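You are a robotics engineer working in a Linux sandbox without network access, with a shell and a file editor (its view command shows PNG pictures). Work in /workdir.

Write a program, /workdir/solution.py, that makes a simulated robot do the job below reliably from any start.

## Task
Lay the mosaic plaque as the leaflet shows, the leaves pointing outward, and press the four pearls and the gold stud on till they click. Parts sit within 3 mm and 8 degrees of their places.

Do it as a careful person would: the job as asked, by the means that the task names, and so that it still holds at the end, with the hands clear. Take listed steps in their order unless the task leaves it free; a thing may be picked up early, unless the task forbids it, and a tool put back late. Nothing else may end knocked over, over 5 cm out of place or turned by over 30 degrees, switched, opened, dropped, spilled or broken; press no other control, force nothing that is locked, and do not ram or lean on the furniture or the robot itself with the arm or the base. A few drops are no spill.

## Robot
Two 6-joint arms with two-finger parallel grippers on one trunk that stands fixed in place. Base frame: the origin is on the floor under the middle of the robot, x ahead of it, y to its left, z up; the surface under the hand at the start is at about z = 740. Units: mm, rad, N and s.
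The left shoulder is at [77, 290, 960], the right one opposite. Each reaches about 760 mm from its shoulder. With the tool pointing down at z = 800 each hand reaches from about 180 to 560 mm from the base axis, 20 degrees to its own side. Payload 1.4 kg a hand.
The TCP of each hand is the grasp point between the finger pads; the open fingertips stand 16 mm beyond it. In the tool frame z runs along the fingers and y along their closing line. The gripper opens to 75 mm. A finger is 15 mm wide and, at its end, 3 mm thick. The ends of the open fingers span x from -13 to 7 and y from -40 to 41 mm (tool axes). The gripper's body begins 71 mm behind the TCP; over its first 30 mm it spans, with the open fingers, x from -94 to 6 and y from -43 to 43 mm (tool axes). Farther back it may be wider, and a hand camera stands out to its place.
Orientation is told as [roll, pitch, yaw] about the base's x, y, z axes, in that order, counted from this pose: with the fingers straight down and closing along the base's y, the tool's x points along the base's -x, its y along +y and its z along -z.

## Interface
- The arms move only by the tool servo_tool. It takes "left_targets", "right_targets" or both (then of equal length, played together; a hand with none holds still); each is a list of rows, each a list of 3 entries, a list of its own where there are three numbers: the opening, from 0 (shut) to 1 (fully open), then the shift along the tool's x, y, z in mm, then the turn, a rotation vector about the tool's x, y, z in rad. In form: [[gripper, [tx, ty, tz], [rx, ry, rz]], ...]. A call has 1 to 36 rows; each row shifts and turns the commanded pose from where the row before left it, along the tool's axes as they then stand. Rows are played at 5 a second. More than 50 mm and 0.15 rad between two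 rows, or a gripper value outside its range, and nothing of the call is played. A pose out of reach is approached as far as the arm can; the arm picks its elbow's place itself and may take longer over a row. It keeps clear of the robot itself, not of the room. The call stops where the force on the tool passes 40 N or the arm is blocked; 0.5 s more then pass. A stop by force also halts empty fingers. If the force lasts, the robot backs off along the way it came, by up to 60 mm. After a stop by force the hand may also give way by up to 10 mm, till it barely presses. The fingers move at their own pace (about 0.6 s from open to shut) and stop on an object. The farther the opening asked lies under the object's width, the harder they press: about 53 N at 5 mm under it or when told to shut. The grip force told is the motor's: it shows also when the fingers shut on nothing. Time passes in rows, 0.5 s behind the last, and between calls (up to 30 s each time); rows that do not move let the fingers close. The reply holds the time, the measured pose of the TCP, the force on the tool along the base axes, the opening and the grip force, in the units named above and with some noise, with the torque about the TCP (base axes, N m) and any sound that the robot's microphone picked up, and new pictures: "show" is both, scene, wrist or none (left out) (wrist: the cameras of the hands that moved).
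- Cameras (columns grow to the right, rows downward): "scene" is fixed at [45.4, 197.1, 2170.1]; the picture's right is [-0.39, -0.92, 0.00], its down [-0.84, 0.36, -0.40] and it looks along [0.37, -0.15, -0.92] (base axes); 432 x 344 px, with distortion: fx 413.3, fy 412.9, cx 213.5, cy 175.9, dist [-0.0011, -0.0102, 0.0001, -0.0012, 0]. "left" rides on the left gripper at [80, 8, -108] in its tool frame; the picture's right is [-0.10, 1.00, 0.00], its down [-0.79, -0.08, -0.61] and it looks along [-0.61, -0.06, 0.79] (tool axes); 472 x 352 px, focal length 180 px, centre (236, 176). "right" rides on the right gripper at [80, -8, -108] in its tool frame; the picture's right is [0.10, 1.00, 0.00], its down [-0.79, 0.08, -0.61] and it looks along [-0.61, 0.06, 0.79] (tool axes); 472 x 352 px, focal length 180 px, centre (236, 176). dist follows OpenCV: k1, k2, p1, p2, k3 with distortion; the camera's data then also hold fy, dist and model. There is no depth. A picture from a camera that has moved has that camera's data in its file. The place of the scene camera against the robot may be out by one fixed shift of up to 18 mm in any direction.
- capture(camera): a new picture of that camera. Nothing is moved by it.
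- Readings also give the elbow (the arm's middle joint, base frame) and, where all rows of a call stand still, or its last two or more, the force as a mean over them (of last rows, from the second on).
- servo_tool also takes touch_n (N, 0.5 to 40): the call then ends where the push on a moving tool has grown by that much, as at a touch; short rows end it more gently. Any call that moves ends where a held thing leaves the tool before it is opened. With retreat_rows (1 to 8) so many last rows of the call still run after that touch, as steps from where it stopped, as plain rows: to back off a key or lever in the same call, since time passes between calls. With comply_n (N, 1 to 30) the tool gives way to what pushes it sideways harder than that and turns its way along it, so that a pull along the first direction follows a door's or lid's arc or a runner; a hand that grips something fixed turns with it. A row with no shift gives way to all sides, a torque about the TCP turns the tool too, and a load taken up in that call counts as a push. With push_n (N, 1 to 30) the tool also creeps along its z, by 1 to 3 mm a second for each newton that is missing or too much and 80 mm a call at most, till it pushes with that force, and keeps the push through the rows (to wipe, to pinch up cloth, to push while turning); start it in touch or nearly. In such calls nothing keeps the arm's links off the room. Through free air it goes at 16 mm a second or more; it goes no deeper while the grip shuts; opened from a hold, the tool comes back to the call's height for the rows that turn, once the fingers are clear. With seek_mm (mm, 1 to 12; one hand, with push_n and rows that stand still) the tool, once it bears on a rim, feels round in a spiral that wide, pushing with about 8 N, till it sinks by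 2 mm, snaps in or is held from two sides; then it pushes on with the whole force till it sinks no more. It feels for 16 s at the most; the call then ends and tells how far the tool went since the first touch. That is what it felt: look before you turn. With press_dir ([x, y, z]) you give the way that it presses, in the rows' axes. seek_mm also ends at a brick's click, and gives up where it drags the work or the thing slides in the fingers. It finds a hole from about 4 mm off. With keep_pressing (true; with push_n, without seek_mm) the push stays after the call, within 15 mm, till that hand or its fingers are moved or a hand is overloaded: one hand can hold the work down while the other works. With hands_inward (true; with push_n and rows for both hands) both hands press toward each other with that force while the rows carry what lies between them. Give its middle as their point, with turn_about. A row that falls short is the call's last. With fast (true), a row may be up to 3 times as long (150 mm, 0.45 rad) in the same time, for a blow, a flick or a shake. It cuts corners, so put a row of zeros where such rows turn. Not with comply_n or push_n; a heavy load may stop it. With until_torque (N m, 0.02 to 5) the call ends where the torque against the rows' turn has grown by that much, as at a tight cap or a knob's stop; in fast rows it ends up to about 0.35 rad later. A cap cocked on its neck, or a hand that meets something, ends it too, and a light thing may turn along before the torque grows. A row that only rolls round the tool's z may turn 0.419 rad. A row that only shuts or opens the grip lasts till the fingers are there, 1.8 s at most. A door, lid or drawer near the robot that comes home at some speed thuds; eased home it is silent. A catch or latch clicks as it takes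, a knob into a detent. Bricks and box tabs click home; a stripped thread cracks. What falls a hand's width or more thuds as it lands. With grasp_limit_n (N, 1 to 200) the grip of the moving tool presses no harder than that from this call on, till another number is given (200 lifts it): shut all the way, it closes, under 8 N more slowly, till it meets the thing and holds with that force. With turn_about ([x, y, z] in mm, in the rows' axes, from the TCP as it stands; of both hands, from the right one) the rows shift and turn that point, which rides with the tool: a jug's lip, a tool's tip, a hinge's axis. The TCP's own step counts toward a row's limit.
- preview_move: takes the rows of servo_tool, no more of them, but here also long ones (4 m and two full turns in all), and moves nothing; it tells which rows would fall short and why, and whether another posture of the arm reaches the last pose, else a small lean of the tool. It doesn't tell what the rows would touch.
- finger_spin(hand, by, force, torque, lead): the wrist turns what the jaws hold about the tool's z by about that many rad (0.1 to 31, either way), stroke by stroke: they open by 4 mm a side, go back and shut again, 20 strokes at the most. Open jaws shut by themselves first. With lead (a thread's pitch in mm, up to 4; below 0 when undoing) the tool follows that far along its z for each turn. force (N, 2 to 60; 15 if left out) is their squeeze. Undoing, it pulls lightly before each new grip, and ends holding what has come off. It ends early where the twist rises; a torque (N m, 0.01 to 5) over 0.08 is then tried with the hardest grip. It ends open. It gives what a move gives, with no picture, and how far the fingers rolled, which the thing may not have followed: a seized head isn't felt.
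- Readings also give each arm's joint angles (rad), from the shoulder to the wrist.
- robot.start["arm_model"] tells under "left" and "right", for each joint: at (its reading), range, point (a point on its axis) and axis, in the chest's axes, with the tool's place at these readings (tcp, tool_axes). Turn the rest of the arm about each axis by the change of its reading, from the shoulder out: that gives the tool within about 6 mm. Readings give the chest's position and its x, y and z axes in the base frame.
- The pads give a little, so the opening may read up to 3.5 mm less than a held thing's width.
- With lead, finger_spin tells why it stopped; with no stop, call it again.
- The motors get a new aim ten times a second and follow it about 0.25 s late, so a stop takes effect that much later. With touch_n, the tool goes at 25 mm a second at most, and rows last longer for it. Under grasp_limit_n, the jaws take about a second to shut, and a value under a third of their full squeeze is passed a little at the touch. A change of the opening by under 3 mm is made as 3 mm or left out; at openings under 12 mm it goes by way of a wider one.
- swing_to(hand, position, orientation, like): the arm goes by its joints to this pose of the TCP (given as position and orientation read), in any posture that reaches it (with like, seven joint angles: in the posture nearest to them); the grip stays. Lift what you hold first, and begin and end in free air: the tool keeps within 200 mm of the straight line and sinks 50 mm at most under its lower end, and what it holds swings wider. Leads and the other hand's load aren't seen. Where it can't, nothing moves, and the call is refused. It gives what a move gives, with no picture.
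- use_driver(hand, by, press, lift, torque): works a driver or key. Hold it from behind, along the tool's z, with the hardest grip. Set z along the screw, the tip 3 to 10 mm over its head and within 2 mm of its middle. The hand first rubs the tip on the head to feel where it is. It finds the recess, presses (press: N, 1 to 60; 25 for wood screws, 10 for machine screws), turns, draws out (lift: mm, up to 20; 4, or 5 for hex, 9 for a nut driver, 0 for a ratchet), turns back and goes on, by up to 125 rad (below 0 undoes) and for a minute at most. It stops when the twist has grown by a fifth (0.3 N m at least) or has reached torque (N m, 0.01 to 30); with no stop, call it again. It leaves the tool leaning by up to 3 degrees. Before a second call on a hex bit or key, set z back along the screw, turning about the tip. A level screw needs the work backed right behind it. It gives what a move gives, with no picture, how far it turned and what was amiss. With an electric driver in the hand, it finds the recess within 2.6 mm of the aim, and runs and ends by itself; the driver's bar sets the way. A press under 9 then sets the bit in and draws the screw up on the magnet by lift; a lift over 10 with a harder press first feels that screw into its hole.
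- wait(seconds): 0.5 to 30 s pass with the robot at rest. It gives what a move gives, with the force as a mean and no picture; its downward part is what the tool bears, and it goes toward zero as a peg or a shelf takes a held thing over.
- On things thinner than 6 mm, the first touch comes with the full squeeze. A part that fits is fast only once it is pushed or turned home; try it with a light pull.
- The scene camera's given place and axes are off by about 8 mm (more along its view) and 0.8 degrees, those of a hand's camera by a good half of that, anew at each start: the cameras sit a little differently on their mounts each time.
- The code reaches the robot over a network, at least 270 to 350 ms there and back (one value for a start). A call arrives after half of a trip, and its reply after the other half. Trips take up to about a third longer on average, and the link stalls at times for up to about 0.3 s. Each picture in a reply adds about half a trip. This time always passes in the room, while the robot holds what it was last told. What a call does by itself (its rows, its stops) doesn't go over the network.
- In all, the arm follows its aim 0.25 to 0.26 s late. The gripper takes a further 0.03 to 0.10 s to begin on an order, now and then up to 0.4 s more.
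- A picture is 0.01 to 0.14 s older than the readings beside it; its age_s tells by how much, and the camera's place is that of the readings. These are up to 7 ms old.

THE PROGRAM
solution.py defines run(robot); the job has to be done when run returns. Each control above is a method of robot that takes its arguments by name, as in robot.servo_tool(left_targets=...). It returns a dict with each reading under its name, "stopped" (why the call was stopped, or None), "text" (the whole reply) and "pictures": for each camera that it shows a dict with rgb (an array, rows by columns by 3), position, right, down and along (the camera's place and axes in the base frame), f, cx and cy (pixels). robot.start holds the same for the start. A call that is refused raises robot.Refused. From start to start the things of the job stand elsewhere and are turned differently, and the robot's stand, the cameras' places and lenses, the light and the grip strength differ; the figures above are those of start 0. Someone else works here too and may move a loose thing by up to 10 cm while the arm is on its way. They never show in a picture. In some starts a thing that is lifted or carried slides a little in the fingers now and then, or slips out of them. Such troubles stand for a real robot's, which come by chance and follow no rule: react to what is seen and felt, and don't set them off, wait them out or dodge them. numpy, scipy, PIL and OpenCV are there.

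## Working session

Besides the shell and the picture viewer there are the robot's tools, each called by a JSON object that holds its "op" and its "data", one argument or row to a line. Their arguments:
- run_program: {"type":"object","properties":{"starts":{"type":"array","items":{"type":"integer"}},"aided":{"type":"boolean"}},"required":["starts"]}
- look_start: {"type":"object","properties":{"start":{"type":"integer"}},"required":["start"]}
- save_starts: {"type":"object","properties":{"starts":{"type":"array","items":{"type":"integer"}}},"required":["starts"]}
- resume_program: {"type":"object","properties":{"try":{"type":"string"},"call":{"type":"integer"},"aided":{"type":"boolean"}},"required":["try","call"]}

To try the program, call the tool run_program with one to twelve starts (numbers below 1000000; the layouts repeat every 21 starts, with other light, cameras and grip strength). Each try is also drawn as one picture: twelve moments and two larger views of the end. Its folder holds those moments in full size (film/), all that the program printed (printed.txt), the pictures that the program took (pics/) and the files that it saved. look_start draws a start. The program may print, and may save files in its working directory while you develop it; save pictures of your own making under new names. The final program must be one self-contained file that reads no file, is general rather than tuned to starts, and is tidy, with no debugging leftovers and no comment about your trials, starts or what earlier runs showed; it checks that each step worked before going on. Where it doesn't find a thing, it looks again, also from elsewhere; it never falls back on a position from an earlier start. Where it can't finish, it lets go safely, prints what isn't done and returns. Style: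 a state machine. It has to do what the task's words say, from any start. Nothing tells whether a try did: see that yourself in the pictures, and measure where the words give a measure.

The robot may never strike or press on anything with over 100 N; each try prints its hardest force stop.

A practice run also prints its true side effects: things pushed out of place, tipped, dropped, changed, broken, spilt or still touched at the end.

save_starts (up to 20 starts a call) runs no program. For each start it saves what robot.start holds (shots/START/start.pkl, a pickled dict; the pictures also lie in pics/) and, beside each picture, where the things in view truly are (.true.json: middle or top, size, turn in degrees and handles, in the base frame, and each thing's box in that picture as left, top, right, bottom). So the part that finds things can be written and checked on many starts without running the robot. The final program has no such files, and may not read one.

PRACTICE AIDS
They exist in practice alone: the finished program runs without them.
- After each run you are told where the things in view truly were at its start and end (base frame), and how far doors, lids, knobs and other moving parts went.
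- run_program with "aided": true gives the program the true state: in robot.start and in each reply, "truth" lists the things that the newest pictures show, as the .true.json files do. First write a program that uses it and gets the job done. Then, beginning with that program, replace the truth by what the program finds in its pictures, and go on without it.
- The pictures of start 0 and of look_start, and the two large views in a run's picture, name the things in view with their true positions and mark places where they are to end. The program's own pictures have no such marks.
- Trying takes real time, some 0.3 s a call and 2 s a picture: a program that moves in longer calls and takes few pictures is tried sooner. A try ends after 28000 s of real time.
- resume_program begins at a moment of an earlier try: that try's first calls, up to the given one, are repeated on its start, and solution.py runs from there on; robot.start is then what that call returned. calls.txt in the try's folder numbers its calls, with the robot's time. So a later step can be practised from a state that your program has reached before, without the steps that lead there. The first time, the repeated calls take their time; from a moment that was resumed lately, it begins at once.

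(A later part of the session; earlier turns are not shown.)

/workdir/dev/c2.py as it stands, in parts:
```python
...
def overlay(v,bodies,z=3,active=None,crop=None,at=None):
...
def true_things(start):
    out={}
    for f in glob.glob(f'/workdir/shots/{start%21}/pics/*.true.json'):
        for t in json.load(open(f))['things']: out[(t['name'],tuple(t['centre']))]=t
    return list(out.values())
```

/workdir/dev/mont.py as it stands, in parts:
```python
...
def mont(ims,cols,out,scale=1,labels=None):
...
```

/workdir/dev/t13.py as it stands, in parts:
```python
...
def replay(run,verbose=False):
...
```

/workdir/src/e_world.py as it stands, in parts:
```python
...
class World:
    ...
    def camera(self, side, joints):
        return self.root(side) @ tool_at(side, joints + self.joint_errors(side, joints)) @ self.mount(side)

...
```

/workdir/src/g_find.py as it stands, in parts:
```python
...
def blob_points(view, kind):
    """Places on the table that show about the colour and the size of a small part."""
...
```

```bash
cd /workdir && cat src/c_fit.py src/d_kin.py
```

```text
# ---------------------------------------------------------------------------
# Fitting shapes to a picture
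# ---------------------------------------------------------------------------

GAMMA = 2.2
BLUR = 0.9
NEAR = 15.0


def linear_light(rgb):
    return 160 * (rgb / 160) ** GAMMA


class View:
    """A hand camera's picture, with the camera's pose and a mask of what the hand hides."""

    def __init__(self, picture, camera, tint=1.0):
        self.rgb = (np.asarray(picture["rgb"]) / tint).astype(np.float32)
        self.light = linear_light(self.rgb)
        self.focal = float(picture["f"])
        self.centre = np.array([picture["cx"], picture["cy"]]) - 0.5
        self.size = np.array(self.rgb.shape[1::-1])
        self.camera = camera
        self.hidden = np.zeros(self.rgb.shape[:2], np.uint8)

    def pixels(self, local):
        return local[..., :2] / np.maximum(local[..., 2:], 1e-3) * self.focal + self.centre

    def project(self, points):
        return self.pixels(apply(inverse(self.camera), points))

    def rays(self, pixels):
        flat = (np.asarray(pixels, float) - self.centre) / self.focal
        return np.concatenate([flat, np.ones(flat.shape[:-1] + (1,))], -1) @ self.camera[:3, :3].T

    def on_plane(self, pixels, z):
        rays = self.rays(pixels)
        return self.camera[:3, 3] + rays * (z - self.camera[2, 3]) / np.minimum(rays[..., 2:], -1e-3)

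    def shows(self, points, margin=3):
        local = apply(inverse(self.camera), np.atleast_2d(points))
        pixels = self.pixels(local)
        inside = (local[:, 2] > NEAR) & np.all((pixels > margin) & (pixels < self.size - 1 - margin), 1)
        at = np.clip(np.round(pixels), 0, self.size - 1).astype(int)
        return inside & (self.hidden[at[:, 1], at[:, 0]] == 0)


def clip_near(loop):
    kept = []
    for a, b in zip(loop, np.roll(loop, -1, 0)):
        if a[2] >= NEAR:
            kept.append(a)
        if (a[2] >= NEAR) != (b[2] >= NEAR):
            kept.append(a + (b - a) * (NEAR - a[2]) / (b[2] - a[2]))
    return np.array(kept).reshape(-1, 3)


class Sketch:
    """An enlarged drawing of a part of the picture that tells which face lies at each point."""

    def __init__(self, view, bodies, low, high):
        self.low = low
        self.zoom = float(np.clip(1100 / np.sqrt(np.prod(high - low)), 3, 12))
        self.image = np.zeros((np.ceil((high - low) * self.zoom).astype(int) + 1)[::-1], np.uint16)
        queue, outlines, first_paint, first_surface, colours = [], [], 1, 1, [np.zeros((1, 3))]
        for index, (shape, place, rank) in enumerate(bodies):
            relative = inverse(view.camera) @ place
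            local = apply(relative, shape.vertices)
            flat = self.fixed(view.pixels(local))
            outlines.append((local, flat, local[:, 2].min() < NEAR))
            sight = shape.middles - inverse(relative)[:3, 3]
            distance = np.linalg.norm(sight, axis=1)
            for face in np.flatnonzero(np.sum(sight * shape.normals, 1) < 0):
                queue.append((rank, shape.layer[face], -distance[face], index, face,
                              first_paint + shape.paint[face], first_surface + shape.surface[face]))
            first_paint += len(shape.colours)
            first_surface += shape.surface.max() + 1
            colours.append(shape.colours)
        queue.sort()
        self.number = [np.zeros(len(body[0].loops), int) for body in bodies]
        for number, (_, _, _, index, face, _, _) in enumerate(queue, 1):
            self.number[index][face] = number
            local, flat, close = outlines[index]
            loops = bodies[index][0].loops[face]
            if close:
                loops = [self.fixed(view.pixels(clip_near(local[loop]))) for loop in loops]
            else:
                loops = [flat[loop] for loop in loops]
            loops = [loop for loop in loops if len(loop) > 2]
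            if loops:
                cv2.fillPoly(self.image, loops, number, shift=3)
        self.body = np.array([-1] + [entry[3] for entry in queue])
        self.paint = np.array([0] + [entry[5] for entry in queue])
        self.surface = np.array([0] + [entry[6] for entry in queue])
        self.colours = linear_light(np.concatenate(colours))

    def fixed(self, pixels):
        return np.round(np.clip((pixels - self.low) * self.zoom, -6e4, 6e4) * 8).astype(np.int32)

    def faces_at(self, pixels):
        at = np.round((pixels - self.low) * self.zoom).astype(int)
        return self.image[np.clip(at[..., 1], 0, self.image.shape[0] - 1),
                          np.clip(at[..., 0], 0, self.image.shape[1] - 1)]


def visible_edges(view, bodies, active, margin, most):
    """Edge points of the active bodies that the picture should show, with their normals in it."""
    found = []
    for index in range(active):
        shape, place, _ = bodies[index]
        points = apply(place, shape.edge_points)
        chosen = np.flatnonzero(view.shows(points))
        pixels = view.project(points[chosen])
        along = view.project(points[chosen] + shape.edge_spans[chosen] @ place[:3, :3].T * 0.1) - pixels
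        found.append((np.full(len(chosen), index), chosen, points[chosen], pixels, along * 10))
    body, sample, points, pixels, along = (np.concatenate(part) for part in zip(*found))
    if len(pixels) < 6:
        return None
    sketch = Sketch(view, bodies, pixels.min(0) - margin, pixels.max(0) + margin)
    own = np.concatenate([sketch.number[i][bodies[i][0].edge_face[f[1]]] for i, f in enumerate(found)])
    normals = unit(along[:, ::-1] * (1, -1))
    sides = np.array([sketch.faces_at(pixels + normals * side * 1.6 / sketch.zoom) for side in (-1, 1)])
    inner, outer = sides.max(0), sides.min(0)
    seen = np.flatnonzero((own > 0) & (inner >= own) & (outer < own) & (sketch.surface[inner] == sketch.surface[own])
                          & (sketch.surface[outer] != sketch.surface[own]))
    if len(seen) < 6:
        return None
    run = np.cumsum(np.linalg.norm(along[seen], axis=1))
    seen = seen[np.unique(np.floor(run / max(1.5, run[-1] / most)), return_index=True)[1]]
    return sketch, body[seen], sample[seen], points[seen], pixels[seen], normals[seen]


def match_edges(view, bodies, active, scale, search, most=450):
    """Slide the expected colours across each edge till they match the picture.

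    bodies holds (shape, pose, painting rank); edges are taken from the first `active` of them.
    """
    half, step = 6, 0.5 * scale
    edges = visible_edges(view, bodies, active, 6 * scale, most)
    if edges is None:
        return None
    sketch, body, sample, points, pixels, normals = edges
    count = len(pixels)
    across = np.arange(-half, half + 1) * step
    fine = (np.arange(-44, 44) + 0.5) * step / 4
    spread = np.exp(-0.5 * ((across[:, None] - fine) / np.hypot(BLUR, 0.8 * (scale - 1))) ** 2)
    spread = (spread / spread.sum(1, keepdims=True)).astype(np.float32)
    used, paint = np.unique(np.r_[0, sketch.paint[sketch.faces_at(
        pixels[:, None] + normals[:, None] * fine[:, None])].ravel()], return_inverse=True)
    cover = spread @ np.eye(len(used), dtype=np.float32)[paint[1:].reshape(count, -1)]
    backdrop, cover = cover[..., 0], cover[..., 1:]

    reach = int(np.ceil(search / step))
    line = np.arange(-half - reach, half + reach + 1) * step
    where = (pixels[:, None] + normals[:, None] * line[:, None]).astype(np.float32)
    image = view.light if scale == 1 else cv2.GaussianBlur(view.light, (0, 0), 0.8 * (scale - 1))
    profile = cv2.remap(image, where, None, cv2.INTER_LINEAR, borderMode=cv2.BORDER_REPLICATE)
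    covered = cv2.remap(view.hidden, where, None, cv2.INTER_NEAREST, borderValue=1)[:, reach:-reach] > 0
    weight = (np.cos(np.linspace(-1.25, 1.25, len(across))) ** 2 * ~covered).astype(np.float32)
    weight /= weight.sum(1, keepdims=True) + 1e-6
    windows = np.lib.stride_tricks.sliding_window_view(profile, len(across), 1)

    def without_backdrop(values):
        share = (weight * backdrop)[:, None] @ values / (np.sum(weight * backdrop ** 2, 1) + 1e-4)[:, None, None]
        return values - backdrop[..., None] * share

    nominal = sketch.colours[used[1:]].astype(np.float32)
    colours, trust = nominal, np.ones(count, np.float32)
    design = without_backdrop(cover)
    best = np.full(count, reach)
    for attempt in range(2):
        if attempt or search < 2:
            seen = without_backdrop(windows[np.arange(count), best].transpose(0, 2, 1))
            weighted = (design * (weight * trust[:, None])[..., None]).reshape(-1, len(nominal))
            normal = weighted.T @ design.reshape(-1, len(nominal))
            right = weighted.T @ seen.reshape(-1, 3)
            prior = nominal * np.clip(np.sum(nominal * right, 0) / (np.sum(nominal * (normal @ nominal), 0) + 1), 0.4, 2)
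            hold = 0.1 if search < 2 else 2.0
            colours = np.linalg.solve(normal + hold * np.eye(len(nominal)), right + hold * prior).astype(np.float32)
        expected = design @ colours
        energy = np.einsum("nt,ntc->n", weight, expected ** 2)[:, None]
        power = np.einsum("nsct,nt->ns", windows ** 2, weight)
        behind = np.einsum("nsct,nt->nsc", windows, weight * backdrop)
        agreement = np.einsum("nsct,ntc->ns", windows, expected * weight[..., None])
        stiff = 0.02 * energy + 1
        cost = (power - np.sum(behind ** 2, 2) / (np.sum(weight * backdrop ** 2, 1)[:, None] + 1e-4)
                - (agreement + stiff) ** 2 / (energy + stiff) + stiff)
        contrast = power - np.sum(np.einsum("nsct,nt->nsc", windows, weight) ** 2, 2)
        misfit = (np.maximum(cost, 0) + 40) / (contrast + 40)
        best = np.argmin(misfit + 0.15 * (np.arange(-reach, reach + 1) / reach) ** 2 * (search >= 2), 1)
        best = np.clip(best, 1, 2 * reach - 1)
        before, at, after = (misfit[np.arange(count), best + k] for k in (-1, 0, 1))
        trust = (np.clip(1 - at / 0.7, 0, 1) ** 2).astype(np.float32)
    bend = np.maximum(before + after - 2 * at, 1e-6)
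    offset = (best - reach + np.clip((before - after) / (2 * bend), -1, 1)) * step
    sigma = scale * np.sqrt(0.1 ** 2 + 0.06 * at / bend)
    good = (at < 0.6) & (at <= np.minimum(before, after)) & (covered.mean(1) < 0.3)
    return dict(body=body, sample=sample, points=points, pixels=pixels, normals=normals,
                offset=offset, sigma=sigma, good=good, misfit=at, open=covered.mean(1) < 0.3)


def edge_jacobian(view, place, points, normals):
    """How edge points move along their normals when the body takes a step in its own axes."""
    local = apply(inverse(view.camera), points)
    pull = np.c_[normals, -np.sum(normals * local[:, :2], 1) / local[:, 2]] * view.focal / local[:, 2:]
    pull = pull @ view.camera[:3, :3].T @ place[:3, :3]
    return np.c_[pull, np.cross(apply(inverse(place), points), pull)]


class Fit:
    """A fitted pose, with the picture's information and remaining pull on it, and how well the edges agree."""

    def __init__(self, place, information=np.zeros((6, 6)), pull=np.zeros(6), score=0.0, count=0, misfit=1.0):
        self.pose, self.information, self.pull = place, information, pull
        self.score, self.count, self.misfit = score, count, misfit


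COARSE = ((2, 7), (1.5, 4), (1, 2.5), (1, 1.5), (1, 1.5))
FINE = ((1, 3), (1, 1.5), (1, 1.5))
WIDE = ((4, 22), (4, 14), (3, 9)) + COARSE


def fit_pose(sights, guess, slack, stages=FINE, others=(), rank=1, prior=None):
    """Refine a body's pose in one or more (view, shape) pairs.

    slack holds how far the pose may be off the prior (or the guess), in the body's axes: three shifts
    and three turns, or their covariance. others are (shape, pose, rank) of the things around it.
    """
    place = guess
    prior = guess if prior is None else prior
    stiffness = np.linalg.inv(np.diag(np.square(slack)) if np.ndim(slack) == 1 else slack)
    for scale, search in stages:
        matches = [(view, match_edges(view, [(shape, place, rank), *others], 1, scale, search))
                   for view, shape in sights]
        matches = [(view, m) for view, m in matches if m is not None]
        if not matches:
            return Fit(guess)
        jacobian = np.concatenate([edge_jacobian(view, place, m["points"], m["normals"]) for view, m in matches])
        offset, sigma, good, misfit, exposed = (np.concatenate([m[key] for _, m in matches])
                                                for key in ("offset", "sigma", "good", "misfit", "open"))
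        away = pose_step(inverse(prior) @ place)
        step = np.zeros(6)
        for width in np.geomspace(search, 0.45 * scale, 6):
            rest = offset - jacobian @ step
            weight = good / (1 + (rest / width) ** 2) ** 2 / (2 * sigma) ** 2
            information = jacobian.T @ (jacobian * weight[:, None])
            step = np.linalg.solve(information + stiffness, jacobian.T @ (weight * offset) - stiffness @ away)
        place = place @ step_pose(step)
    agree = good & (np.abs(offset - jacobian @ step) < 0.7)
    total = max(exposed.sum(), 1)
    return Fit(place, information, stiffness @ (away + step), agree.sum() / total, int(agree.sum()),
               np.where(agree, misfit, 0.7)[exposed].sum() / total)



# ---------------------------------------------------------------------------
# The arms' geometry; joints run from the shoulder's turn to the wrist's roll
# ---------------------------------------------------------------------------

JOINT_AXES = np.array([(0, 0, 1.0), (0, 1, 0), (0, 1, 0), (0, 1, 0), (0, 0, 1), (1, 0, 0)])
LINKS = np.array([(20, 0, 0.0), (0, 0, 264), (245, 0, 60), (74, 0, 0), (0, 0, 0), (166.3, 0, -44)])
LINK_MASSES = np.array([0, 1.3, 1.2, 0.45, 0.4, 0.6])
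TOOL_AXES = np.array([(0, 0, 1.0), (0, 1, 0), (-1, 0, 0)])
JOINT_LOW = np.array([-2.5, -1.535, -1.535, -1.535, -1.535, -2.059])
JOINT_HIGH = np.array([2.5, 2.059, 1.483, 1.535, 1.535, 2.059])
SHOULDERS = {"left": np.array([60.0, 300, 960]), "right": np.array([60.0, -300, 960])}


def arm_chain(side, joints):
    """The tool's pose, the joints' places followed by the tool's, and the joints' axes."""
    turn, points, axes = np.eye(3), [SHOULDERS[side]], []
    for angle, axis, link in zip(joints, JOINT_AXES, LINKS):
        turn = turn @ rotation(axis * angle)
        axes.append(turn @ axis)
        points.append(points[-1] + turn @ link)
    return pose(points[-1], turn @ TOOL_AXES), np.array(points), np.array(axes)


def tool_at(side, joints):
    return arm_chain(side, joints)[0]


def joints_for(side, tools):
    """The joint angles for one tool pose or many; the elbow is NaN where the arm is too short."""
    axes = tools[..., :3, :3] @ TOOL_AXES.T
    wrist = tools[..., :3, 3] - axes @ LINKS[5] - SHOULDERS[side]
    turn = np.arctan2(wrist[..., 1], wrist[..., 0])
    ahead = np.stack([np.cos(turn), np.sin(turn), 0 * turn], -1)
    across = np.cross(UP, ahead)
    pointing = axes[..., 0]
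    swing = np.arcsin(np.clip(np.sum(pointing * across, -1), -1, 1))
    pitch = np.arctan2(-pointing[..., 2], np.sum(pointing * ahead, -1))
    hinge = ahead * np.sin(pitch)[..., None] + UP * np.cos(pitch)[..., None]
    roll = np.arctan2(np.sum(hinge * axes[..., 1], -1), np.sum(hinge * axes[..., 2], -1))
    span = np.hypot(wrist[..., 0], wrist[..., 1]) - LINKS[0, 0] + 1j * wrist[..., 2] - LINKS[3, 0] * np.exp(-1j * pitch)
    upper, fore = LINKS[1:3, 0] + 1j * LINKS[1:3, 2]
    cosine = (np.abs(span) ** 2 - abs(upper) ** 2 - abs(fore) ** 2) / (2 * abs(upper * fore))
    elbow = np.arccos(np.where(np.abs(cosine) <= 1, cosine, np.nan)) - np.angle(upper / fore)
    lift = np.angle((upper + fore * np.exp(-1j * elbow)) * np.conj(span))
    return np.stack([turn, lift, elbow, pitch - lift - elbow, swing, roll], -1)


def joint_room(joints):
    """The least angle left to any joint's limit or to the stretched elbow; -1 if out of reach."""
    room = np.minimum(joints - JOINT_LOW, JOINT_HIGH - joints).min(-1)
    return np.nan_to_num(np.minimum(room, joints[..., 2] + 1.15), nan=-1.0)


def leaning(lean, heading):
    """Tool axes with level jaws, the fingers leaning forward from straight down along the heading."""
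    return rotation(UP * heading) @ rotation((0, -lean, 0)) @ DOWN_AXES


def read_tool(reply, side):
    return pose(reply[side + "_position"], Rotation.from_euler("xyz", reply[side + "_orientation"]).as_matrix() @ DOWN_AXES)
```

```bash
cd /workdir && cat src/e_world.py src/f_arm.py src/g_find.py
```

```text
# ---------------------------------------------------------------------------
# One Kalman filter for the errors of both arms and the poses of all things
# ---------------------------------------------------------------------------

MOUNTS = {"left": step_pose((79.89, 7.85, -108.07, -0.4965, -0.5472, 1.6016)),
          "right": step_pose((79.85, -7.75, -107.66, -0.533, -0.4836, 1.4153))}
OFFSET, ROOT, MOUNT, FLEX, RIPPLE = (slice(6 * k, 6 * k + 6) for k in range(5))
ARM_SPREAD = np.array([0.05] * 6 + [15, 15, 15, 0.02, 0.02, 0.02] + [4, 4, 5, 0.008, 0.008, 0.008]
                      + [1e-6, 0.0004, 0.001, 0.005, 0.015, 1e-6] + [0.0008, 0.0008, 0.0012, 0.002, 0.002, 0.002])
USUAL_FLEX = np.array([0, 0.0006, 0.0006, 0.008, 0.025, 0])


def gravity_torques(side, joints):
    tool, points, axes = arm_chain(side, joints)
    middles = np.r_[(points[:5] + points[1:6]) / 2, [apply(tool, (-40, 0, -95))]]
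    return np.array([9.81e-3 * np.cross(UP, LINK_MASSES[j:] @ (middles[j:] - points[j])) @ axes[j] for j in range(6)])


class Thing:
    """A part. Its status is loose, held, lost or placed."""

    def __init__(self, kind, place, span):
        self.kind, self.pose, self.span = kind, place, span
        self.shape = SHAPES[kind]
        self.status = "loose"

    @property
    def position(self):
        return self.pose[:3, 3]


class World:
    """Tells where a hand's camera truly is at given joint readings, and where the things are."""

    def __init__(self):
        size = len(ARM_SPREAD)
        self.spans = {"left": np.arange(size), "right": size + np.arange(size)}
        self.errors = {side: np.zeros(size) for side in self.spans}
        for errors in self.errors.values():
            errors[FLEX] = USUAL_FLEX
        self.covariance = np.diag(np.tile(ARM_SPREAD, 2) ** 2)
        self.last_joints = {side: np.zeros(6) for side in self.spans}
        self.things = []

    def add(self, kind, place, spread):
        thing = Thing(kind, place, len(self.covariance) + np.arange(6))
        self.covariance = np.pad(self.covariance, (0, 6))
        self.things.append(thing)
        self.loosen(thing, spread)
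        return thing

    def loosen(self, thing, spread):
        """Allow for the thing having moved by about this much, in its own axes."""
        self.covariance[thing.span, thing.span] += np.square(spread)

    def root(self, side):
        shoulder = pose(SHOULDERS[side])
        return shoulder @ step_pose(self.errors[side][ROOT]) @ inverse(shoulder)

    def mount(self, side):
        return MOUNTS[side] @ step_pose(self.errors[side][MOUNT])

    def joint_errors(self, side, joints):
        errors = self.errors[side]
        return errors[OFFSET] + errors[RIPPLE] + errors[FLEX] * gravity_torques(side, joints + errors[OFFSET])

    def camera(self, side, joints):
        return self.root(side) @ tool_at(side, joints + self.joint_errors(side, joints)) @ self.mount(side)

    def rough_joints(self, side, cameras):
        """The readings at which the camera stands at each of the given poses, leaving out the arm's sag."""
        return joints_for(side, inverse(self.root(side)) @ cameras @ inverse(self.mount(side))) - self.errors[side][OFFSET]

    def joints(self, side, camera):
        rough = self.rough_joints(side, camera)
        return rough + self.errors[side][OFFSET] - self.joint_errors(side, rough)

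    def arrive(self, side, joints):
        """The small errors that vary with posture are forgotten as the arm moves on."""
        kept = 0.93 * np.exp(-np.linalg.norm(joints - self.last_joints[side]) / 0.25)
        self.last_joints[side] = joints
        span = self.spans[side][RIPPLE]
        self.errors[side][RIPPLE] *= kept
        self.covariance[span] *= kept
        self.covariance[:, span] *= kept
        self.covariance[span, span] += (1 - kept ** 2) * ARM_SPREAD[RIPPLE] ** 2
        self.covariance[self.spans[side], self.spans[side]] += (0.004 * ARM_SPREAD) ** 2

    def sensitivity(self, side, joints, place, thing=None):
        """How a thing at this place seems to move, in its own axes, with each of the filter's errors."""
        _, points, axes = arm_chain(side, joints + self.errors[side][OFFSET])
        turns = np.c_[np.cross(points[:6], axes), axes].T
        twists = np.c_[turns, twist_map(pose(SHOULDERS[side])), twist_map(self.camera(side, joints)),
                       turns * gravity_torques(side, joints + self.errors[side][OFFSET]), turns]
        result = np.zeros((6, len(self.covariance)))
        result[:, self.spans[side]] = -twist_map(inverse(place)) @ twists
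        if thing:
            result[:, thing.span] = np.eye(6)
        return result

    def doubt(self, side, joints, place, thing=None):
        """The covariance of a thing's pose as seen from a hand's camera."""
        rows = self.sensitivity(side, joints, place, thing)
        return rows @ self.covariance @ rows.T

    def correct(self, rows, information, pull):
        """Take in a measurement of rows @ errors, given by its information matrix and vector."""
        cross = self.covariance @ rows.T
        gain = cross @ np.linalg.inv(np.eye(len(rows)) + information @ rows @ cross)
        self.covariance -= gain @ information @ cross.T
        self.covariance = (self.covariance + self.covariance.T) / 2
        self.shift(gain @ pull)

    def shift(self, change):
        for side, span in self.spans.items():
            self.errors[side] += change[span]
        for thing in self.things:
            thing.pose = thing.pose @ step_pose(change[thing.span])

    def observe(self, side, joints, thing, fit, noise):
        """Take in a fit made with the camera where the filter has it; noise covers the fit's bias."""
        seen = inverse(self.camera(side, joints)) @ fit.pose
        soften = np.linalg.inv(np.eye(6) + fit.information @ noise)
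        information, pull = soften @ fit.information, soften @ fit.pull
        change = np.zeros(len(self.covariance))
        for last in (False, False, True):
            rows = self.sensitivity(side, joints, thing.pose, thing)
            rest = pose_step(inverse(thing.pose) @ self.camera(side, joints) @ seen) + rows @ change
            self.shift(-change)
            if last:
                return self.correct(rows, information, information @ rest + pull)
            cross = self.covariance @ rows.T
            change = cross @ np.linalg.solve(np.eye(6) + information @ rows @ cross, information @ rest + pull)
            self.shift(change)

    def observe_mount(self, side, mount, spread):
        rows = np.eye(len(self.covariance))[self.spans[side][MOUNT]]
        information = np.diag(1 / np.square(spread))
        self.correct(rows, information, information @ pose_step(inverse(self.mount(side)) @ mount))

    def level(self, thing, height=None):
        """Take in that the thing lies flat and, if a height is given, at that height."""
        axes = thing.pose[:3, :3]
        rows = np.zeros((3, len(self.covariance)))
        rows[:2, thing.span[3:]], rows[2, thing.span[:3]] = axes[:2], axes[2]
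        rest = np.r_[np.cross(axes[:, 2], UP)[:2], (height or 0) - thing.position[2]]
        information = np.diag(np.square([1 / 0.002, 1 / 0.002, 1 / 0.3 if height else 0]))
        self.correct(rows, information, information @ rest)


# ---------------------------------------------------------------------------
# Moving an arm. A "hand" pose is the true pose of the tool, as the filter knows it.
# ---------------------------------------------------------------------------

FULL_GAP = 75.0
ROWS_PER_CALL = 36
JOINT_STIFFNESS = np.array([62, 62, 62, 17, 10, 10.0])
# A fading shake of all joints leaves them in the middle of their friction's play.
SHAKE = np.outer([1.5, -1.2, 1, -0.8, 0.6, -0.4, 0, 0], [0.006, 0.016, -0.02, 0.01, 0.008, 0.008])
BODY_ROW = 230
WOOD = np.array([195, 170, 130.0])


class Trouble(Exception):
    """A step did not go as planned."""


class Arm:
    def __init__(self, robot, side, world):
        self.robot, self.side, self.world = robot, side, world
        self.mount = MOUNTS[side]
        self.opening = FULL_GAP
        self.load = None
        self.tints, self.finger_views = [], []
        self.take(robot.start)
        self.aim = self.joints

    def take(self, reply):
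        self.reply = reply
        self.joints = joints_for(self.side, read_tool(reply, self.side))
        self.gap = reply[self.side + "_finger_gap"]
        self.force = np.array(reply[self.side + "_ft_force"])

    def hand_at(self, joints):
        return self.world.camera(self.side, joints) @ inverse(self.mount)

    @property
    def hand(self):
        return self.hand_at(self.joints)

    def joints_for(self, hand):
        return self.world.joints(self.side, hand @ self.mount)

    def room(self, hands):
        return joint_room(self.world.rough_joints(self.side, hands @ self.mount))

    def polar(self, hand):
        """Bearing and radius from the shoulder, height, and roll, pitch and yaw against that bearing."""
        x, y, z = hand[:3, 3] - SHOULDERS[self.side]
        bearing = np.arctan2(y, x)
        angles = Rotation.from_matrix(rotation(-UP * bearing) @ hand[:3, :3] @ DOWN_AXES).as_euler("xyz")
        return np.r_[bearing, np.hypot(x, y), z, angles]

    def from_polar(self, values):
        turn = rotation(UP * values[0])
        return pose(SHOULDERS[self.side] + turn @ (values[1], 0, values[2]),
                    turn @ Rotation.from_euler("xyz", values[3:]).as_matrix() @ DOWN_AXES)

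    def course(self, *hands, pace=22.0):
        """Joint aims that sweep from one hand pose to the next, easing in and out of each."""
        course = [self.aim]
        for hand in hands:
            start, goal = course[-1], self.joints_for(hand)
            if joint_room(goal) < -0.1:
                raise Trouble(f"the {self.side} arm does not reach {hand[:3, 3].round()}")
            ends = self.polar(self.hand_at(start)), self.polar(hand)
            stride = pose_step(inverse(self.hand_at(start)) @ hand)
            count = int(max(np.linalg.norm(stride[:3]), 300 * np.linalg.norm(stride[3:])) / pace) + 2
            for share in 0.5 - 0.5 * np.cos(np.linspace(0, np.pi, count + 1)[1:]):
                joints = self.joints_for(self.from_polar(ends[0] + share * (ends[1] - ends[0])))
                course.append(joints if joint_room(joints) > -0.1 else start + share * (goal - start))
            course.append(goal)
        return course[1:]

    def play(self, course, picture=False, **options):
        """Play joint aims as rows of tool steps."""
        rows, aims = [], [self.aim]
        for goal in course:
            start = aims[-1]
            stride = pose_step(inverse(tool_at(self.side, start)) @ tool_at(self.side, goal))
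            count = int(max(np.linalg.norm(stride[:3]) / 42, np.linalg.norm(stride[3:]) / 0.13)) + 1
            aims += [start + (goal - start) * (k + 1) / count for k in range(count)]
        for before, after in zip(aims, aims[1:]):
            stride = pose_step(inverse(tool_at(self.side, before)) @ tool_at(self.side, after))
            rows.append([self.opening / FULL_GAP, stride[:3].tolist(), stride[3:].tolist()])
        for first in range(0, len(rows), ROWS_PER_CALL):
            show = "wrist" if picture and first + ROWS_PER_CALL >= len(rows) else "none"
            targets = {self.side + "_targets": rows[first:first + ROWS_PER_CALL]}
            self.take(self.robot.servo_tool(**targets, show=show, **options))
            if self.reply["stopped"] or "out of reach" in self.reply["text"]:
                self.aim = self.joints
                raise Trouble(f"the {self.side} arm stopped: {self.reply['stopped'] or 'out of reach'}")
        self.aim = aims[-1]

    def move(self, *hands, picture=False, settle=True):
        course = self.course(*hands)
        self.play(course + list(course[-1] + SHAKE if settle else []), picture)
        if settle:
            # Commands are relative, so the absolute aim is only known from where the arm comes to rest.
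            self.aim = self.aim + 0.6 * (self.joints - self.aim)
        return self.view() if picture else None

    def grip(self, opening, picture=False):
        self.opening = float(np.clip(opening, 0, FULL_GAP))
        self.play([self.aim] * 4, picture)
        return self.view() if picture else None

    def view(self):
        """The newest picture, balanced on the table's wood, with the hand masked."""
        picture = self.reply["pictures"][self.side]
        self.world.arrive(self.side, self.joints)
        pixels = picture["rgb"][:150:3, ::3].reshape(-1, 3) / WOOD
        wooden = pixels[(np.ptp(pixels, axis=1) < 0.16 * pixels.mean(1)) & (pixels.mean(1) > 0.62)]
        if len(wooden) > 1500 or not self.tints:
            self.tints.append(np.median(wooden if len(wooden) else pixels, 0))
        view = View(picture, self.world.camera(self.side, self.joints), np.median(self.tints[:12], 0))
        view.arm, view.joints, view.gap = self, self.joints, self.gap
        self.mask_hand(view)
        return view

    def mask_hand(self, view):
        view.hidden[:] = 0
        view.hidden[BODY_ROW:] = 1
        for rings in view.pixels(apply(inverse(self.mount), finger_rings(view.gap))):
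            for pair in zip(rings, rings[1:]):
                hull = cv2.convexHull(np.round(np.concatenate(pair) * 8).astype(np.int32))
                cv2.fillConvexPoly(view.hidden, hull, 1, shift=3)
        view.hidden = cv2.dilate(view.hidden, np.ones((3, 3), np.uint8))

    def find_fingers(self, view):
        """Measure how the camera sits on the hand, from the fingers' outline in all such pictures so far."""
        own = copy.copy(view)
        own.camera, own.hidden = MOUNTS[self.side], np.zeros_like(view.hidden)
        own.hidden[BODY_ROW:] = 1
        self.finger_views.append((own, finger_shape(view.gap)))
        fit = fit_pose(self.finger_views, np.eye(4), (3, 3, 3, 0.006, 0.006, 0.006), ((3, 16), (3, 9), (2, 6)) + COARSE[1:])
        self.mount = inverse(fit.pose) @ MOUNTS[self.side]
        self.mask_hand(view)
        return fit


# ---------------------------------------------------------------------------
# Finding and following the parts in the hand cameras' pictures
# ---------------------------------------------------------------------------

MAP_STEP = 3.0
MAP_GRID = np.stack(np.meshgrid(np.arange(120, 820, MAP_STEP), np.arange(-600, 700, MAP_STEP), indexing="ij"), -1)


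def plate_guesses(view, kind):
    """Poses at which the base's or the lattice's pattern best matches the picture as seen from above."""
    height = TABLE + BASE_HEIGHT + (LATTICE_HEIGHT + 1) * (kind == "lattice")
    points = np.c_[MAP_GRID.reshape(-1, 2), np.full(MAP_GRID.size // 2, height)]
    where = view.project(points).reshape(MAP_GRID.shape).astype(np.float32)
    red, green, blue = cv2.split(cv2.remap(view.rgb, where, None, cv2.INTER_LINEAR) + 1)
    seen = view.shows(points).reshape(red.shape)
    pattern = np.zeros((111, 111), np.float32)

    def paint(outlines, value):
        cv2.fillPoly(pattern, [np.round((o[:, 1::-1] / MAP_STEP + 55) * 8).astype(np.int32) for o in outlines], value, shift=3)

    if kind == "base":
        feature = np.clip((np.sqrt(red * blue) / green - 1.35) / 0.15, -1, 1)
        paint([square(BASE_SIDE + 30)], -1)
        paint([square(BASE_SIDE)], 1)
    else:
        feature = np.clip((np.minimum(green, blue) - 155) / 35, -1, 1)
        paint([square(LATTICE_SIDE + 14)], -1)
        paint([SHAPES[kind].vertices[loop] for loop in SHAPES[kind].loops[-1]], 1)
    yaws = np.arange(-45, 45, 4)
    scores = np.array([cv2.filter2D(feature * seen, -1, cv2.warpAffine(
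        pattern, cv2.getRotationMatrix2D((55, 55), float(yaw), 1), pattern.shape)) for yaw in yaws])
    best, guesses = scores.max(0), []
    for _ in range(3):
        i, j = np.unravel_index(np.argmax(best), best.shape)
        if best[i, j] > 0.15 * np.abs(pattern).sum():
            z = height - LATTICE_HEIGHT * (kind == "lattice")
            guesses.append(flat_pose(*MAP_GRID[i, j], z, np.radians(yaws[np.argmax(scores[:, i, j])])))
        cv2.circle(best, (int(j), int(i)), 8, 0, -1)
    return guesses


def fit_bias(view, thing):
    """The covariance of the error that a fit shares among all its edges; it is greatest along the line of sight."""
    sight = apply(inverse(thing.pose), view.camera[:3, 3])
    depth, turn = ((0.001, 0.001) if thing.kind in ("base", "lattice") else
                   (0.02, 0.04) if thing.kind in CAP_COLOURS else (0.005, 0.008))
    noise = np.diag(np.square([0.0006 * np.linalg.norm(sight)] * 3 + [turn] * 3))
    noise[:3, :3] += np.outer(sight, sight) * depth ** 2
    return noise


def stages_for(view, place, doubt, size):
    pixels = (np.sqrt(np.trace(doubt[:3, :3])) + size * np.sqrt(np.trace(doubt[3:, 3:]))) * view.focal
    pixels /= np.linalg.norm(view.camera[:3, 3] - place[:3, 3])
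    return FINE if pixels < 2 else COARSE if pixels < 7 or size < 50 else WIDE


# For each small part: the range of hue in degrees, of saturation, and of the area that it shows in square mm.
BLOBS = {"leaf": ((95, 205), (0.15, 1), (150, 1800)), "clover": ((245, 312), (0.08, 1), (150, 1800)),
         "pegged": ((-6, 19), (0.42, 1), (110, 1500)), "daisy": ((44, 66), (0.45, 1), (110, 1500)),
         "stud": ((26, 54), (0.6, 1), (70, 380)), "pearl": ((-30, 330), (0, 0.24), (70, 380))}


def blob_points(view, kind):
    """Places on the table that show about the colour and the size of a small part."""
    hues, saturations, areas = BLOBS[kind]
    hue, saturation, value = cv2.split(cv2.cvtColor(cv2.GaussianBlur(view.rgb, (0, 0), 0.8), cv2.COLOR_RGB2HSV))
    mask = (((hue - hues[0]) % 360 <= hues[1] - hues[0]) & (saturation >= saturations[0]) & (saturation <= saturations[1])
            & (value > (95 if kind == "pearl" else 55)) & (view.hidden == 0)).astype(np.uint8)
    mask = cv2.morphologyEx(mask, cv2.MORPH_OPEN, np.ones((2, 2), np.uint8))
    mask = cv2.morphologyEx(mask, cv2.MORPH_CLOSE, np.ones((3, 3) if kind == "pearl" else (5, 5), np.uint8))
    points = []
    for contour in cv2.findContours(mask, cv2.RETR_EXTERNAL, cv2.CHAIN_APPROX_NONE)[0]:
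        moments = cv2.moments(cv2.convexHull(contour))
        if moments["m00"] < 12:
            continue
        pixel = np.array([moments["m10"], moments["m01"]]) / moments["m00"] - 1
        point = view.on_plane(pixel, TABLE + BOARD + 3)
        local = apply(inverse(view.camera), point)
        area = (moments["m00"] + len(contour) / 2) * local[2] ** 3 / np.linalg.norm(local) / view.focal ** 2
        if areas[0] < area < areas[1] and np.linalg.norm(local) < 420:
            points.append(point)
    return points


def small_part_fit(view, kind, point):
    """The best fit of a small part that stands about upright near the point."""
    sights, slack = [(view, SHAPES[kind])], (5, 5, 4, 0.12, 0.12, 0.4)
    if kind in CAP_COLOURS:
        return fit_pose(sights, pose(point - 7 * UP), slack, COARSE[1:])
    fits = [fit_pose(sights, flat_pose(*point - 4 * UP, yaw), slack, COARSE[:3]) for yaw in np.radians([0, 30, 60])]
    best = min(fits, key=lambda fit: fit.misfit).pose
    turns = range(4 if kind == "leaf" else 1)
    return min((fit_pose(sights, best @ flat_pose(0, 0, 0, k * np.pi / 2), slack, COARSE[1:]) for k in turns),
               key=lambda fit: fit.misfit)
```

```bash
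cd /workdir && cat exp/e4.py dev/c2.py dev/t13.py; cat dev/mont.py; cat truth.txt | head -40
```

```text
import pickle
def viewpoint(arm,point,distance,swing=0.0,lean_wanted=0.1):
    bearing=np.arctan2(*(point-SHOULDERS[arm.side])[1::-1]); best=None
    for lean in np.radians(np.arange(-10,46,5)):
        for off in (swing,swing*.6,swing*.3):
            axes=leaning(lean,bearing+off); sight=axes@arm.mount[:3,:3]@unit(np.array([0,-.42,1]))
            hand=pose(point-sight*distance-axes@arm.mount[:3,3],axes)
            if arm.room(hand)<.1 or arm.polar(hand)[1]<310: continue
            cost=abs(lean-lean_wanted)+abs(off-swing)
            if best is None or cost<best[0]: best=cost,hand
def run(robot):
    W=World(); arms={s:Arm(robot,s,W) for s in('left','right')}; log=[]
    park=lambda A:A.move(pose((300,430 if A.side=='left' else -430,930),leaning(0,0)),settle=False)
    def look(A,point,d,swing=0,lean=.1,tag=''):
        h=viewpoint(A,np.array(point,float),d,swing,lean)
        if h is None: print('no view',A.side,point); return
        try: v=A.move(h,picture=True)
        except Trouble as e: print(e,A.reply['text'][-200:]); return
        log.append((tag,A.side,A.reply)); return v
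    def track(v,t):
        d=W.doubt(v.arm.side,v.joints,t.pose,t); f=fit_pose([(v,t.shape)],t.pose,4*d+np.diag([.5,.5,.5,.005,.005,.005])**2,stages_for(v,t.pose,d,100))
        if f.score>.6: W.observe(v.arm.side,v.joints,t,f,fit_bias(v,t)); v.camera=W.camera(v.arm.side,v.joints)
        return f
    park(arms['right']); L=arms['left']; v=look(L,(450,100,758),330,tag='cal'); L.find_fingers(v)
    base=W.add('base',plate_guesses(v,'base')[0],[30,30,.01,.001,.001,.2]); track(v,base)
    for side,A in arms.items():
        for g,d,sw,lean in [(30,260,.7,.1),(60,220,-.7,.35),(20,200,0,.55),(45,240,0,0)]:
            A.opening=g; v=look(A,base.position,d,sw,lean,'cal')
            if v: A.find_fingers(v); track(v,base)
        A.opening=75
        pts=[(560,base.position[1]+245),(430,base.position[1]+250),(380,base.position[1]+170),(440,base.position[1]+320)] if side=='left' else [(620,base.position[1]-150),(450,base.position[1]-180),(370,-100),(400,-350),(600,base.position[1]-400),(600,base.position[1]-270)]
        for p in pts: look(A,(*p,750),200 if side=='left' else 230,0,.1,'survey')
        park(A)
    pickle.dump((robot.start,log),open('log.pkl','wb'))
import os
os.environ['OMP_NUM_THREADS']='1';os.environ['OPENBLAS_NUM_THREADS']='1'
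import sys,pickle,time,glob,json
sys.path.insert(0,'/workdir/dev')
from mont import mont
from plot import plot
for f in sorted(glob.glob('/workdir/src/*.py'),key=lambda f:f.replace('b2_','b_z')): exec(compile(open(f).read(),f,'exec'))
np.set_printoptions(precision=2,suppress=True,linewidth=200)
class Stub:
    def __init__(s,start): s.start=start
def overlay(v,bodies,z=3,active=None,crop=None,at=None):
    im=cv2.resize(v.rgb[:,:,::-1].clip(0,255).astype(np.uint8),None,fx=z,fy=z,interpolation=cv2.INTER_CUBIC)
    m=match_edges(v,bodies,active or len(bodies),1,1.5,3000) if bodies else None
    if m is not None:
        for p,g,o in zip(m['pixels'],m['good'],m['offset']):
            cv2.circle(im,tuple(np.round(((p+.5)*z-.5)*4).astype(int)),3,(0,255,0) if g and abs(o)<.7 else (255,0,0),-1,cv2.LINE_AA,2)
    if crop:
        c=v.project(bodies[0][1][:3,3]+[0,0,6] if at is None else at)*z; im=cv2.getRectSubPix(im,(crop,crop),tuple(np.clip(c,0,np.array(im.shape[1::-1])-1)))
    return cv2.rotate(im,cv2.ROTATE_180)
def true_things(start):
    out={}
    for f in glob.glob(f'/workdir/shots/{start%21}/pics/*.true.json'):
        for t in json.load(open(f))['things']: out[(t['name'],tuple(t['centre']))]=t
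    return list(out.values())
from c2 import *
def track(W,v,t,guess=None):
    d=W.doubt(v.arm.side,v.joints,t.pose,t); f=fit_pose([(v,t.shape)],t.pose if guess is None else guess,4*d+np.diag([.5,.5,.5,.005,.005,.005])**2,stages_for(v,t.pose,d,100),prior=t.pose)
    e=pose_step(inverse(t.pose)@f.pose); m=e@np.linalg.solve(d+fit_bias(v,t),e)
    if f.score>.7 and m<40: W.observe(v.arm.side,v.joints,t,f,fit_bias(v,t)); v.camera=W.camera(v.arm.side,v.joints)
    elif guess is None and v.tag=='cal':
        g=plate_guesses(v,'base')[0]; g=g@flat_pose(0,0,0,np.round((yaw_of(t.pose)-yaw_of(g))/(np.pi/2))*np.pi/2); return track(W,v,t,g)
    return f,e,m
def replay(run,verbose=False):
    S,L=pickle.load(open(f'runs/{run}/log.pkl','rb')); W=World(); arms={s:Arm(Stub(S),s,W) for s in('left','right')}; base=None; V=[]
    for i,(tag,side,r) in enumerate(L):
        A=arms[side]; A.take(r); v=A.view(); v.tag=tag; ff=A.find_fingers(v) if tag=='cal' else None
        if tag=='cal' and (i==0 or L[i-1][1]!=side): W.observe_mount(side,A.mount,[1,1,1.5,.01,.01,.01]); v.camera=W.camera(side,v.joints)
        if base is None: base=W.add('base',plate_guesses(v,'base')[0],[30,30,.01,.001,.001,.2])
        if v.shows(base.position)[0]:
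            f,e,m=track(W,v,base)
            if verbose: print(tag,side[0],'%.2f'%f.score,e[:3],e[3:]*1e3,'%.0f'%m)
        V.append(v)
    return W,arms,base,V
if __name__=='__main__':
  caps=[];lab=[];bad=[];blab=[]
  for s in (1,2,3,5,7,14,17,18):
    W,arms,base,V=replay(f'011_start{s}'); T=true_things(s); b=[t for t in T if 'base' in t['name']][0]
    yb=np.radians(b['yaw']); G=flat_pose(*b['centre'][:2],758,yaw_of(base.pose)+wrap(yb-yaw_of(base.pose),np.pi/2))@inverse(base.pose)
    tiles=[t for t in T if 'tile' in t['name']]; got=np.zeros(len(tiles),int); errs=[]; t0=time.time()
    for v in V:
        if v.tag!='survey': continue
        for kind in BLOBS:
            for p in blob_points(v,kind):
                f=small_part_fit(v,kind,p); P=G@f.pose; dist=np.linalg.norm(v.camera[:3,3]-p)
                if kind in CAP_COLOURS:
                    if dist<260: caps.append(overlay(v,[(SHAPES[kind],f.pose,1)],3,crop=110)); lab.append('%d %s %.2f %d'%(s,kind[0],f.score,f.count))
                    continue
                c=apply(P,[0,0,8]); k=int(np.argmin([np.linalg.norm(c-t['centre']) for t in tiles])); t=tiles[k]
                ok=kind in t['name'] and np.linalg.norm((c-t['centre'])[:2])<15; dy=np.degrees(wrap(yaw_of(P)-np.radians(t['yaw']+90),2*np.pi if kind=='leaf' else np.pi/2)); ok&=abs(dy)<12
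                if ok and f.score>.6: got[k]+=1; errs.append([*(c-t['centre']),dy,np.degrees(tilt_of(P))-t['tilt'],f.score])
                if ok!=(f.score>.6): bad.append(overlay(v,[(SHAPES[kind],f.pose,1)],2,crop=110)); blab.append('%d %s %.2f %d'%(s,kind[0],f.score,ok))
    print(s,got,np.mean(errs,0),np.std(errs,0),'%.0fs'%(time.time()-t0))
  mont(caps,15,'v/a.png',1,lab); mont(bad,12,'v/b.png',1,blab)
import cv2,numpy as np,sys
def mont(ims,cols,out,scale=1,labels=None):
    ims=[cv2.resize(i,None,fx=scale,fy=scale,interpolation=cv2.INTER_CUBIC) if scale!=1 else i.copy() for i in ims]
    h=max(i.shape[0] for i in ims); w=max(i.shape[1] for i in ims)
    rows=(len(ims)+cols-1)//cols
    M=np.zeros((rows*h,cols*w,3),np.uint8)
    for k,i in enumerate(ims):
        if labels: cv2.putText(i,str(labels[k]),(3,14),0,0.5,(0,0,255),1)
        M[k//cols*h:k//cols*h+i.shape[0],k%cols*w:k%cols*w+i.shape[1]]=i
    cv2.imwrite(out,M)
-- 0
   clover tile [403.0, -364.0, 748.0] -62.0 0  
   clover tile [461.0, -217.0, 756.0] -84.0 0  
   clover tile [664.0, -390.0, 755.0] 114.0 21  
   clover tile [693.0, -106.0, 753.0] 46.0 20  
   corner pearl [478.0, 376.0, 755.0] 25.0 0  
   daisy tile [419.0, -119.0, 754.0] 130.0 26  
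   daisy tile [461.0, -283.0, 756.0] 0.0 0  
   daisy tile [593.0, -151.0, 756.0] -7.0 0  
   daisy tile [704.0, -292.0, 753.0] 47.0 21  
   leaf tile [286.0, -273.0, 748.0] 44.0 0  
   leaf tile [527.0, -349.0, 756.0] -92.0 0  
   leaf tile [593.0, -283.0, 756.0] -85.0 0  
   leaf tile [659.0, -217.0, 756.0] -95.0 0  
   mosaic lattice [595.0, 290.0, 762.0] -90.0 0  
   pegged tile [527.0, -283.0, 760.0] -91.0 0  
   plaque base [494.0, 46.0, 755.0] -89.0 0  
-- 1
   clover tile [350.0, -229.0, 748.0] 16.0 0 [48.0, 48.0, 16.0] 
   clover tile [461.0, -167.0, 756.0] -84.0 0 [48.0, 48.0, 16.0] 
   clover tile [527.0, -101.0, 756.0] -84.0 0 [48.0, 48.0, 16.0] 
   clover tile [593.0, -167.0, 756.0] 180.0 0 [48.0, 48.0, 16.0] 
   corner pearl [447.0, 405.0, 755.0] -173.0 0 [16.0, 16.0, 15.0] 
   daisy tile [415.0, -307.0, 753.0] 145.0 17 [48.0, 48.0, 16.0] 
   daisy tile [527.0, -167.0, 756.0] 7.0 0 [48.0, 48.0, 16.0] 
   daisy tile [593.0, -101.0, 756.0] -7.0 0 [48.0, 48.0, 16.0] 
   daisy tile [673.0, -270.0, 756.0] -114.0 0 [48.0, 48.0, 16.0] 
   leaf tile [363.0, -144.0, 748.0] 61.0 0 [48.0, 48.0, 16.0] 
   leaf tile [527.0, -299.0, 756.0] -92.0 0 [48.0, 48.0, 16.0] 
   leaf tile [593.0, -233.0, 756.0] -85.0 0 [48.0, 48.0, 16.0] 
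   leaf tile [669.0, -126.0, 756.0] -109.0 0 [48.0, 48.0, 16.0] 
   mosaic lattice [593.0, 345.0, 762.0] -83.0 0 [184.0, 184.0, 5.0] 
   pegged tile [527.0, -233.0, 760.0] -91.0 0 [48.0, 48.0, 23.0] 
   plaque base [507.0, 74.0, 755.0] -93.0 0 [204.0, 204.0, 30.0] 
-- 2
   clover tile [275.0, -126.0, 748.0] -139.0 0  
   clover tile [411.0, -249.0, 756.0] -179.0 0  
   clover tile [477.0, -51.0, 756.0] -84.0 0  
   clover tile [543.0, -117.0, 756.0] 180.0 0  
   corner pearl [428.0, 454.0, 755.0] -165.0 0  
```

View /workdir/start0/pics/000_scene.png

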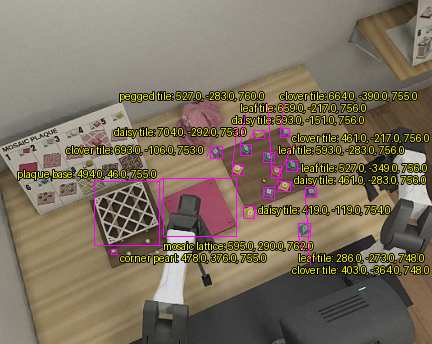

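```bash
cd /workdir && cat > dev/t14.py <<'EOF'
from t13 import *
ims=[];lab=[]
for s in (1,2,3,5,7,14,17,18):
    W,arms,base,V=replay(f'011_start{s}')
    for v in V:
        if v.tag!='survey': continue
        for p in blob_points(v,'stud'):
            d=np.linalg.norm(v.camera[:3,3]-p)
            if p[0]>560 and p[1]>-200 and v.arm.side=='right': ims.append(overlay(v,[],6,crop=220,at=p)); lab.append('%d d%d %d %d'%(s,d,p[0],p[1]))
mont(ims,7,'v/a.png',1,lab)
T=true_things(3)
for t in T: print(t)
EOF
cd /workdir && python3 dev/t14.py | cut -c1-250 | head -30
```

```text
{'name': 'plaque base', 'centre': [444.0, 200.0, 755.0], 'size': [204.0, 204.0, 30.0], 'yaw': -87.0, 'tilt': 0, 'foot_top_z': [740.0, 770.0], 'box': [157, 103, 275, 197]}
{'name': 'mosaic lattice', 'centre': [545.0, 440.0, 762.0], 'size': [184.0, 184.0, 5.0], 'yaw': -90.0, 'tilt': 0, 'foot_top_z': [760.0, 765.0], 'box': [284, 161, 389, 220]}
{'name': 'daisy tile', 'centre': [477.0, -67.0, 756.0], 'size': [48.0, 48.0, 16.0], 'yaw': 7.0, 'tilt': 0, 'foot_top_z': [748.0, 764.0], 'box': [97, 165, 117, 182]}
{'name': 'daisy tile', 'centre': [293.0, -147.0, 748.0], 'size': [48.0, 48.0, 16.0], 'yaw': 170.0, 'tilt': 0, 'foot_top_z': [740.0, 756.0], 'box': [0, 71, 24, 101]}
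{'name': 'daisy tile', 'centre': [536.0, -221.0, 756.0], 'size': [48.0, 48.0, 16.0], 'yaw': -9.0, 'tilt': 0, 'foot_top_z': [748.0, 764.0], 'box': [48, 186, 69, 201]}
{'name': 'daisy tile', 'centre': [564.0, 33.0, 756.0], 'size': [48.0, 48.0, 16.0], 'yaw': -103.0, 'tilt': 0, 'foot_top_z': [748.0, 764.0]}
{'name': 'leaf tile', 'centre': [411.0, -1.0, 756.0], 'size': [48.0, 48.0, 16.0], 'yaw': -178.0, 'tilt': 0, 'foot_top_z': [748.0, 764.0], 'box': [110, 137, 134, 158]}
{'name': 'leaf tile', 'centre': [651.0, -210.0, 754.0], 'size': [48.0, 48.0, 16.0], 'yaw': -133.0, 'tilt': 25, 'foot_top_z': [732.0, 776.0], 'box': [78, 219, 99, 227]}
{'name': 'leaf tile', 'centre': [543.0, -133.0, 756.0], 'size': [48.0, 48.0, 16.0], 'yaw': -85.0, 'tilt': 0, 'foot_top_z': [748.0, 764.0], 'box': [85, 188, 103, 204]}
{'name': 'leaf tile', 'centre': [609.0, -67.0, 756.0], 'size': [48.0, 48.0, 16.0], 'yaw': -95.0, 'tilt': 0, 'foot_top_z': [748.0, 764.0], 'box': [122, 205, 133, 215]}
{'name': 'clover tile', 'centre': [261.0, 30.0, 748.0], 'size': [48.0, 48.0, 16.0], 'yaw': 101.0, 'tilt': 0, 'foot_top_z': [740.0, 756.0], 'box': [86, 39, 115, 76]}
{'name': 'clover tile', 'centre': [366.0, -224.0, 754.0], 'size': [48.0, 48.0, 16.0], 'yaw': -165.0, 'tilt': 16, 'foot_top_z': [738.0, 770.0], 'box': [0, 123, 10, 143]}
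{'name': 'clover tile', 'centre': [477.0, -1.0, 756.0], 'size': [48.0, 48.0, 16.0], 'yaw': -84.0, 'tilt': 0, 'foot_top_z': [748.0, 764.0], 'box': [125, 164, 145, 182]}
{'name': 'clover tile', 'centre': [543.0, -67.0, 756.0], 'size': [48.0, 48.0, 16.0], 'yaw': 180.0, 'tilt': 0, 'foot_top_z': [748.0, 764.0], 'box': [110, 187, 129, 202]}
{'name': 'pegged tile', 'centre': [477.0, -133.0, 760.0], 'size': [48.0, 48.0, 23.0], 'yaw': -91.0, 'tilt': 0, 'foot_top_z': [748.0, 771.0], 'box': [68, 166, 89, 183]}
{'name': 'corner pearl', 'centre': [406.0, 502.0, 755.0], 'size': [16.0, 16.0, 15.0], 'yaw': 121.0, 'tilt': 0, 'foot_top_z': [748.0, 763.0], 'box': [376, 133, 388, 143]}
```

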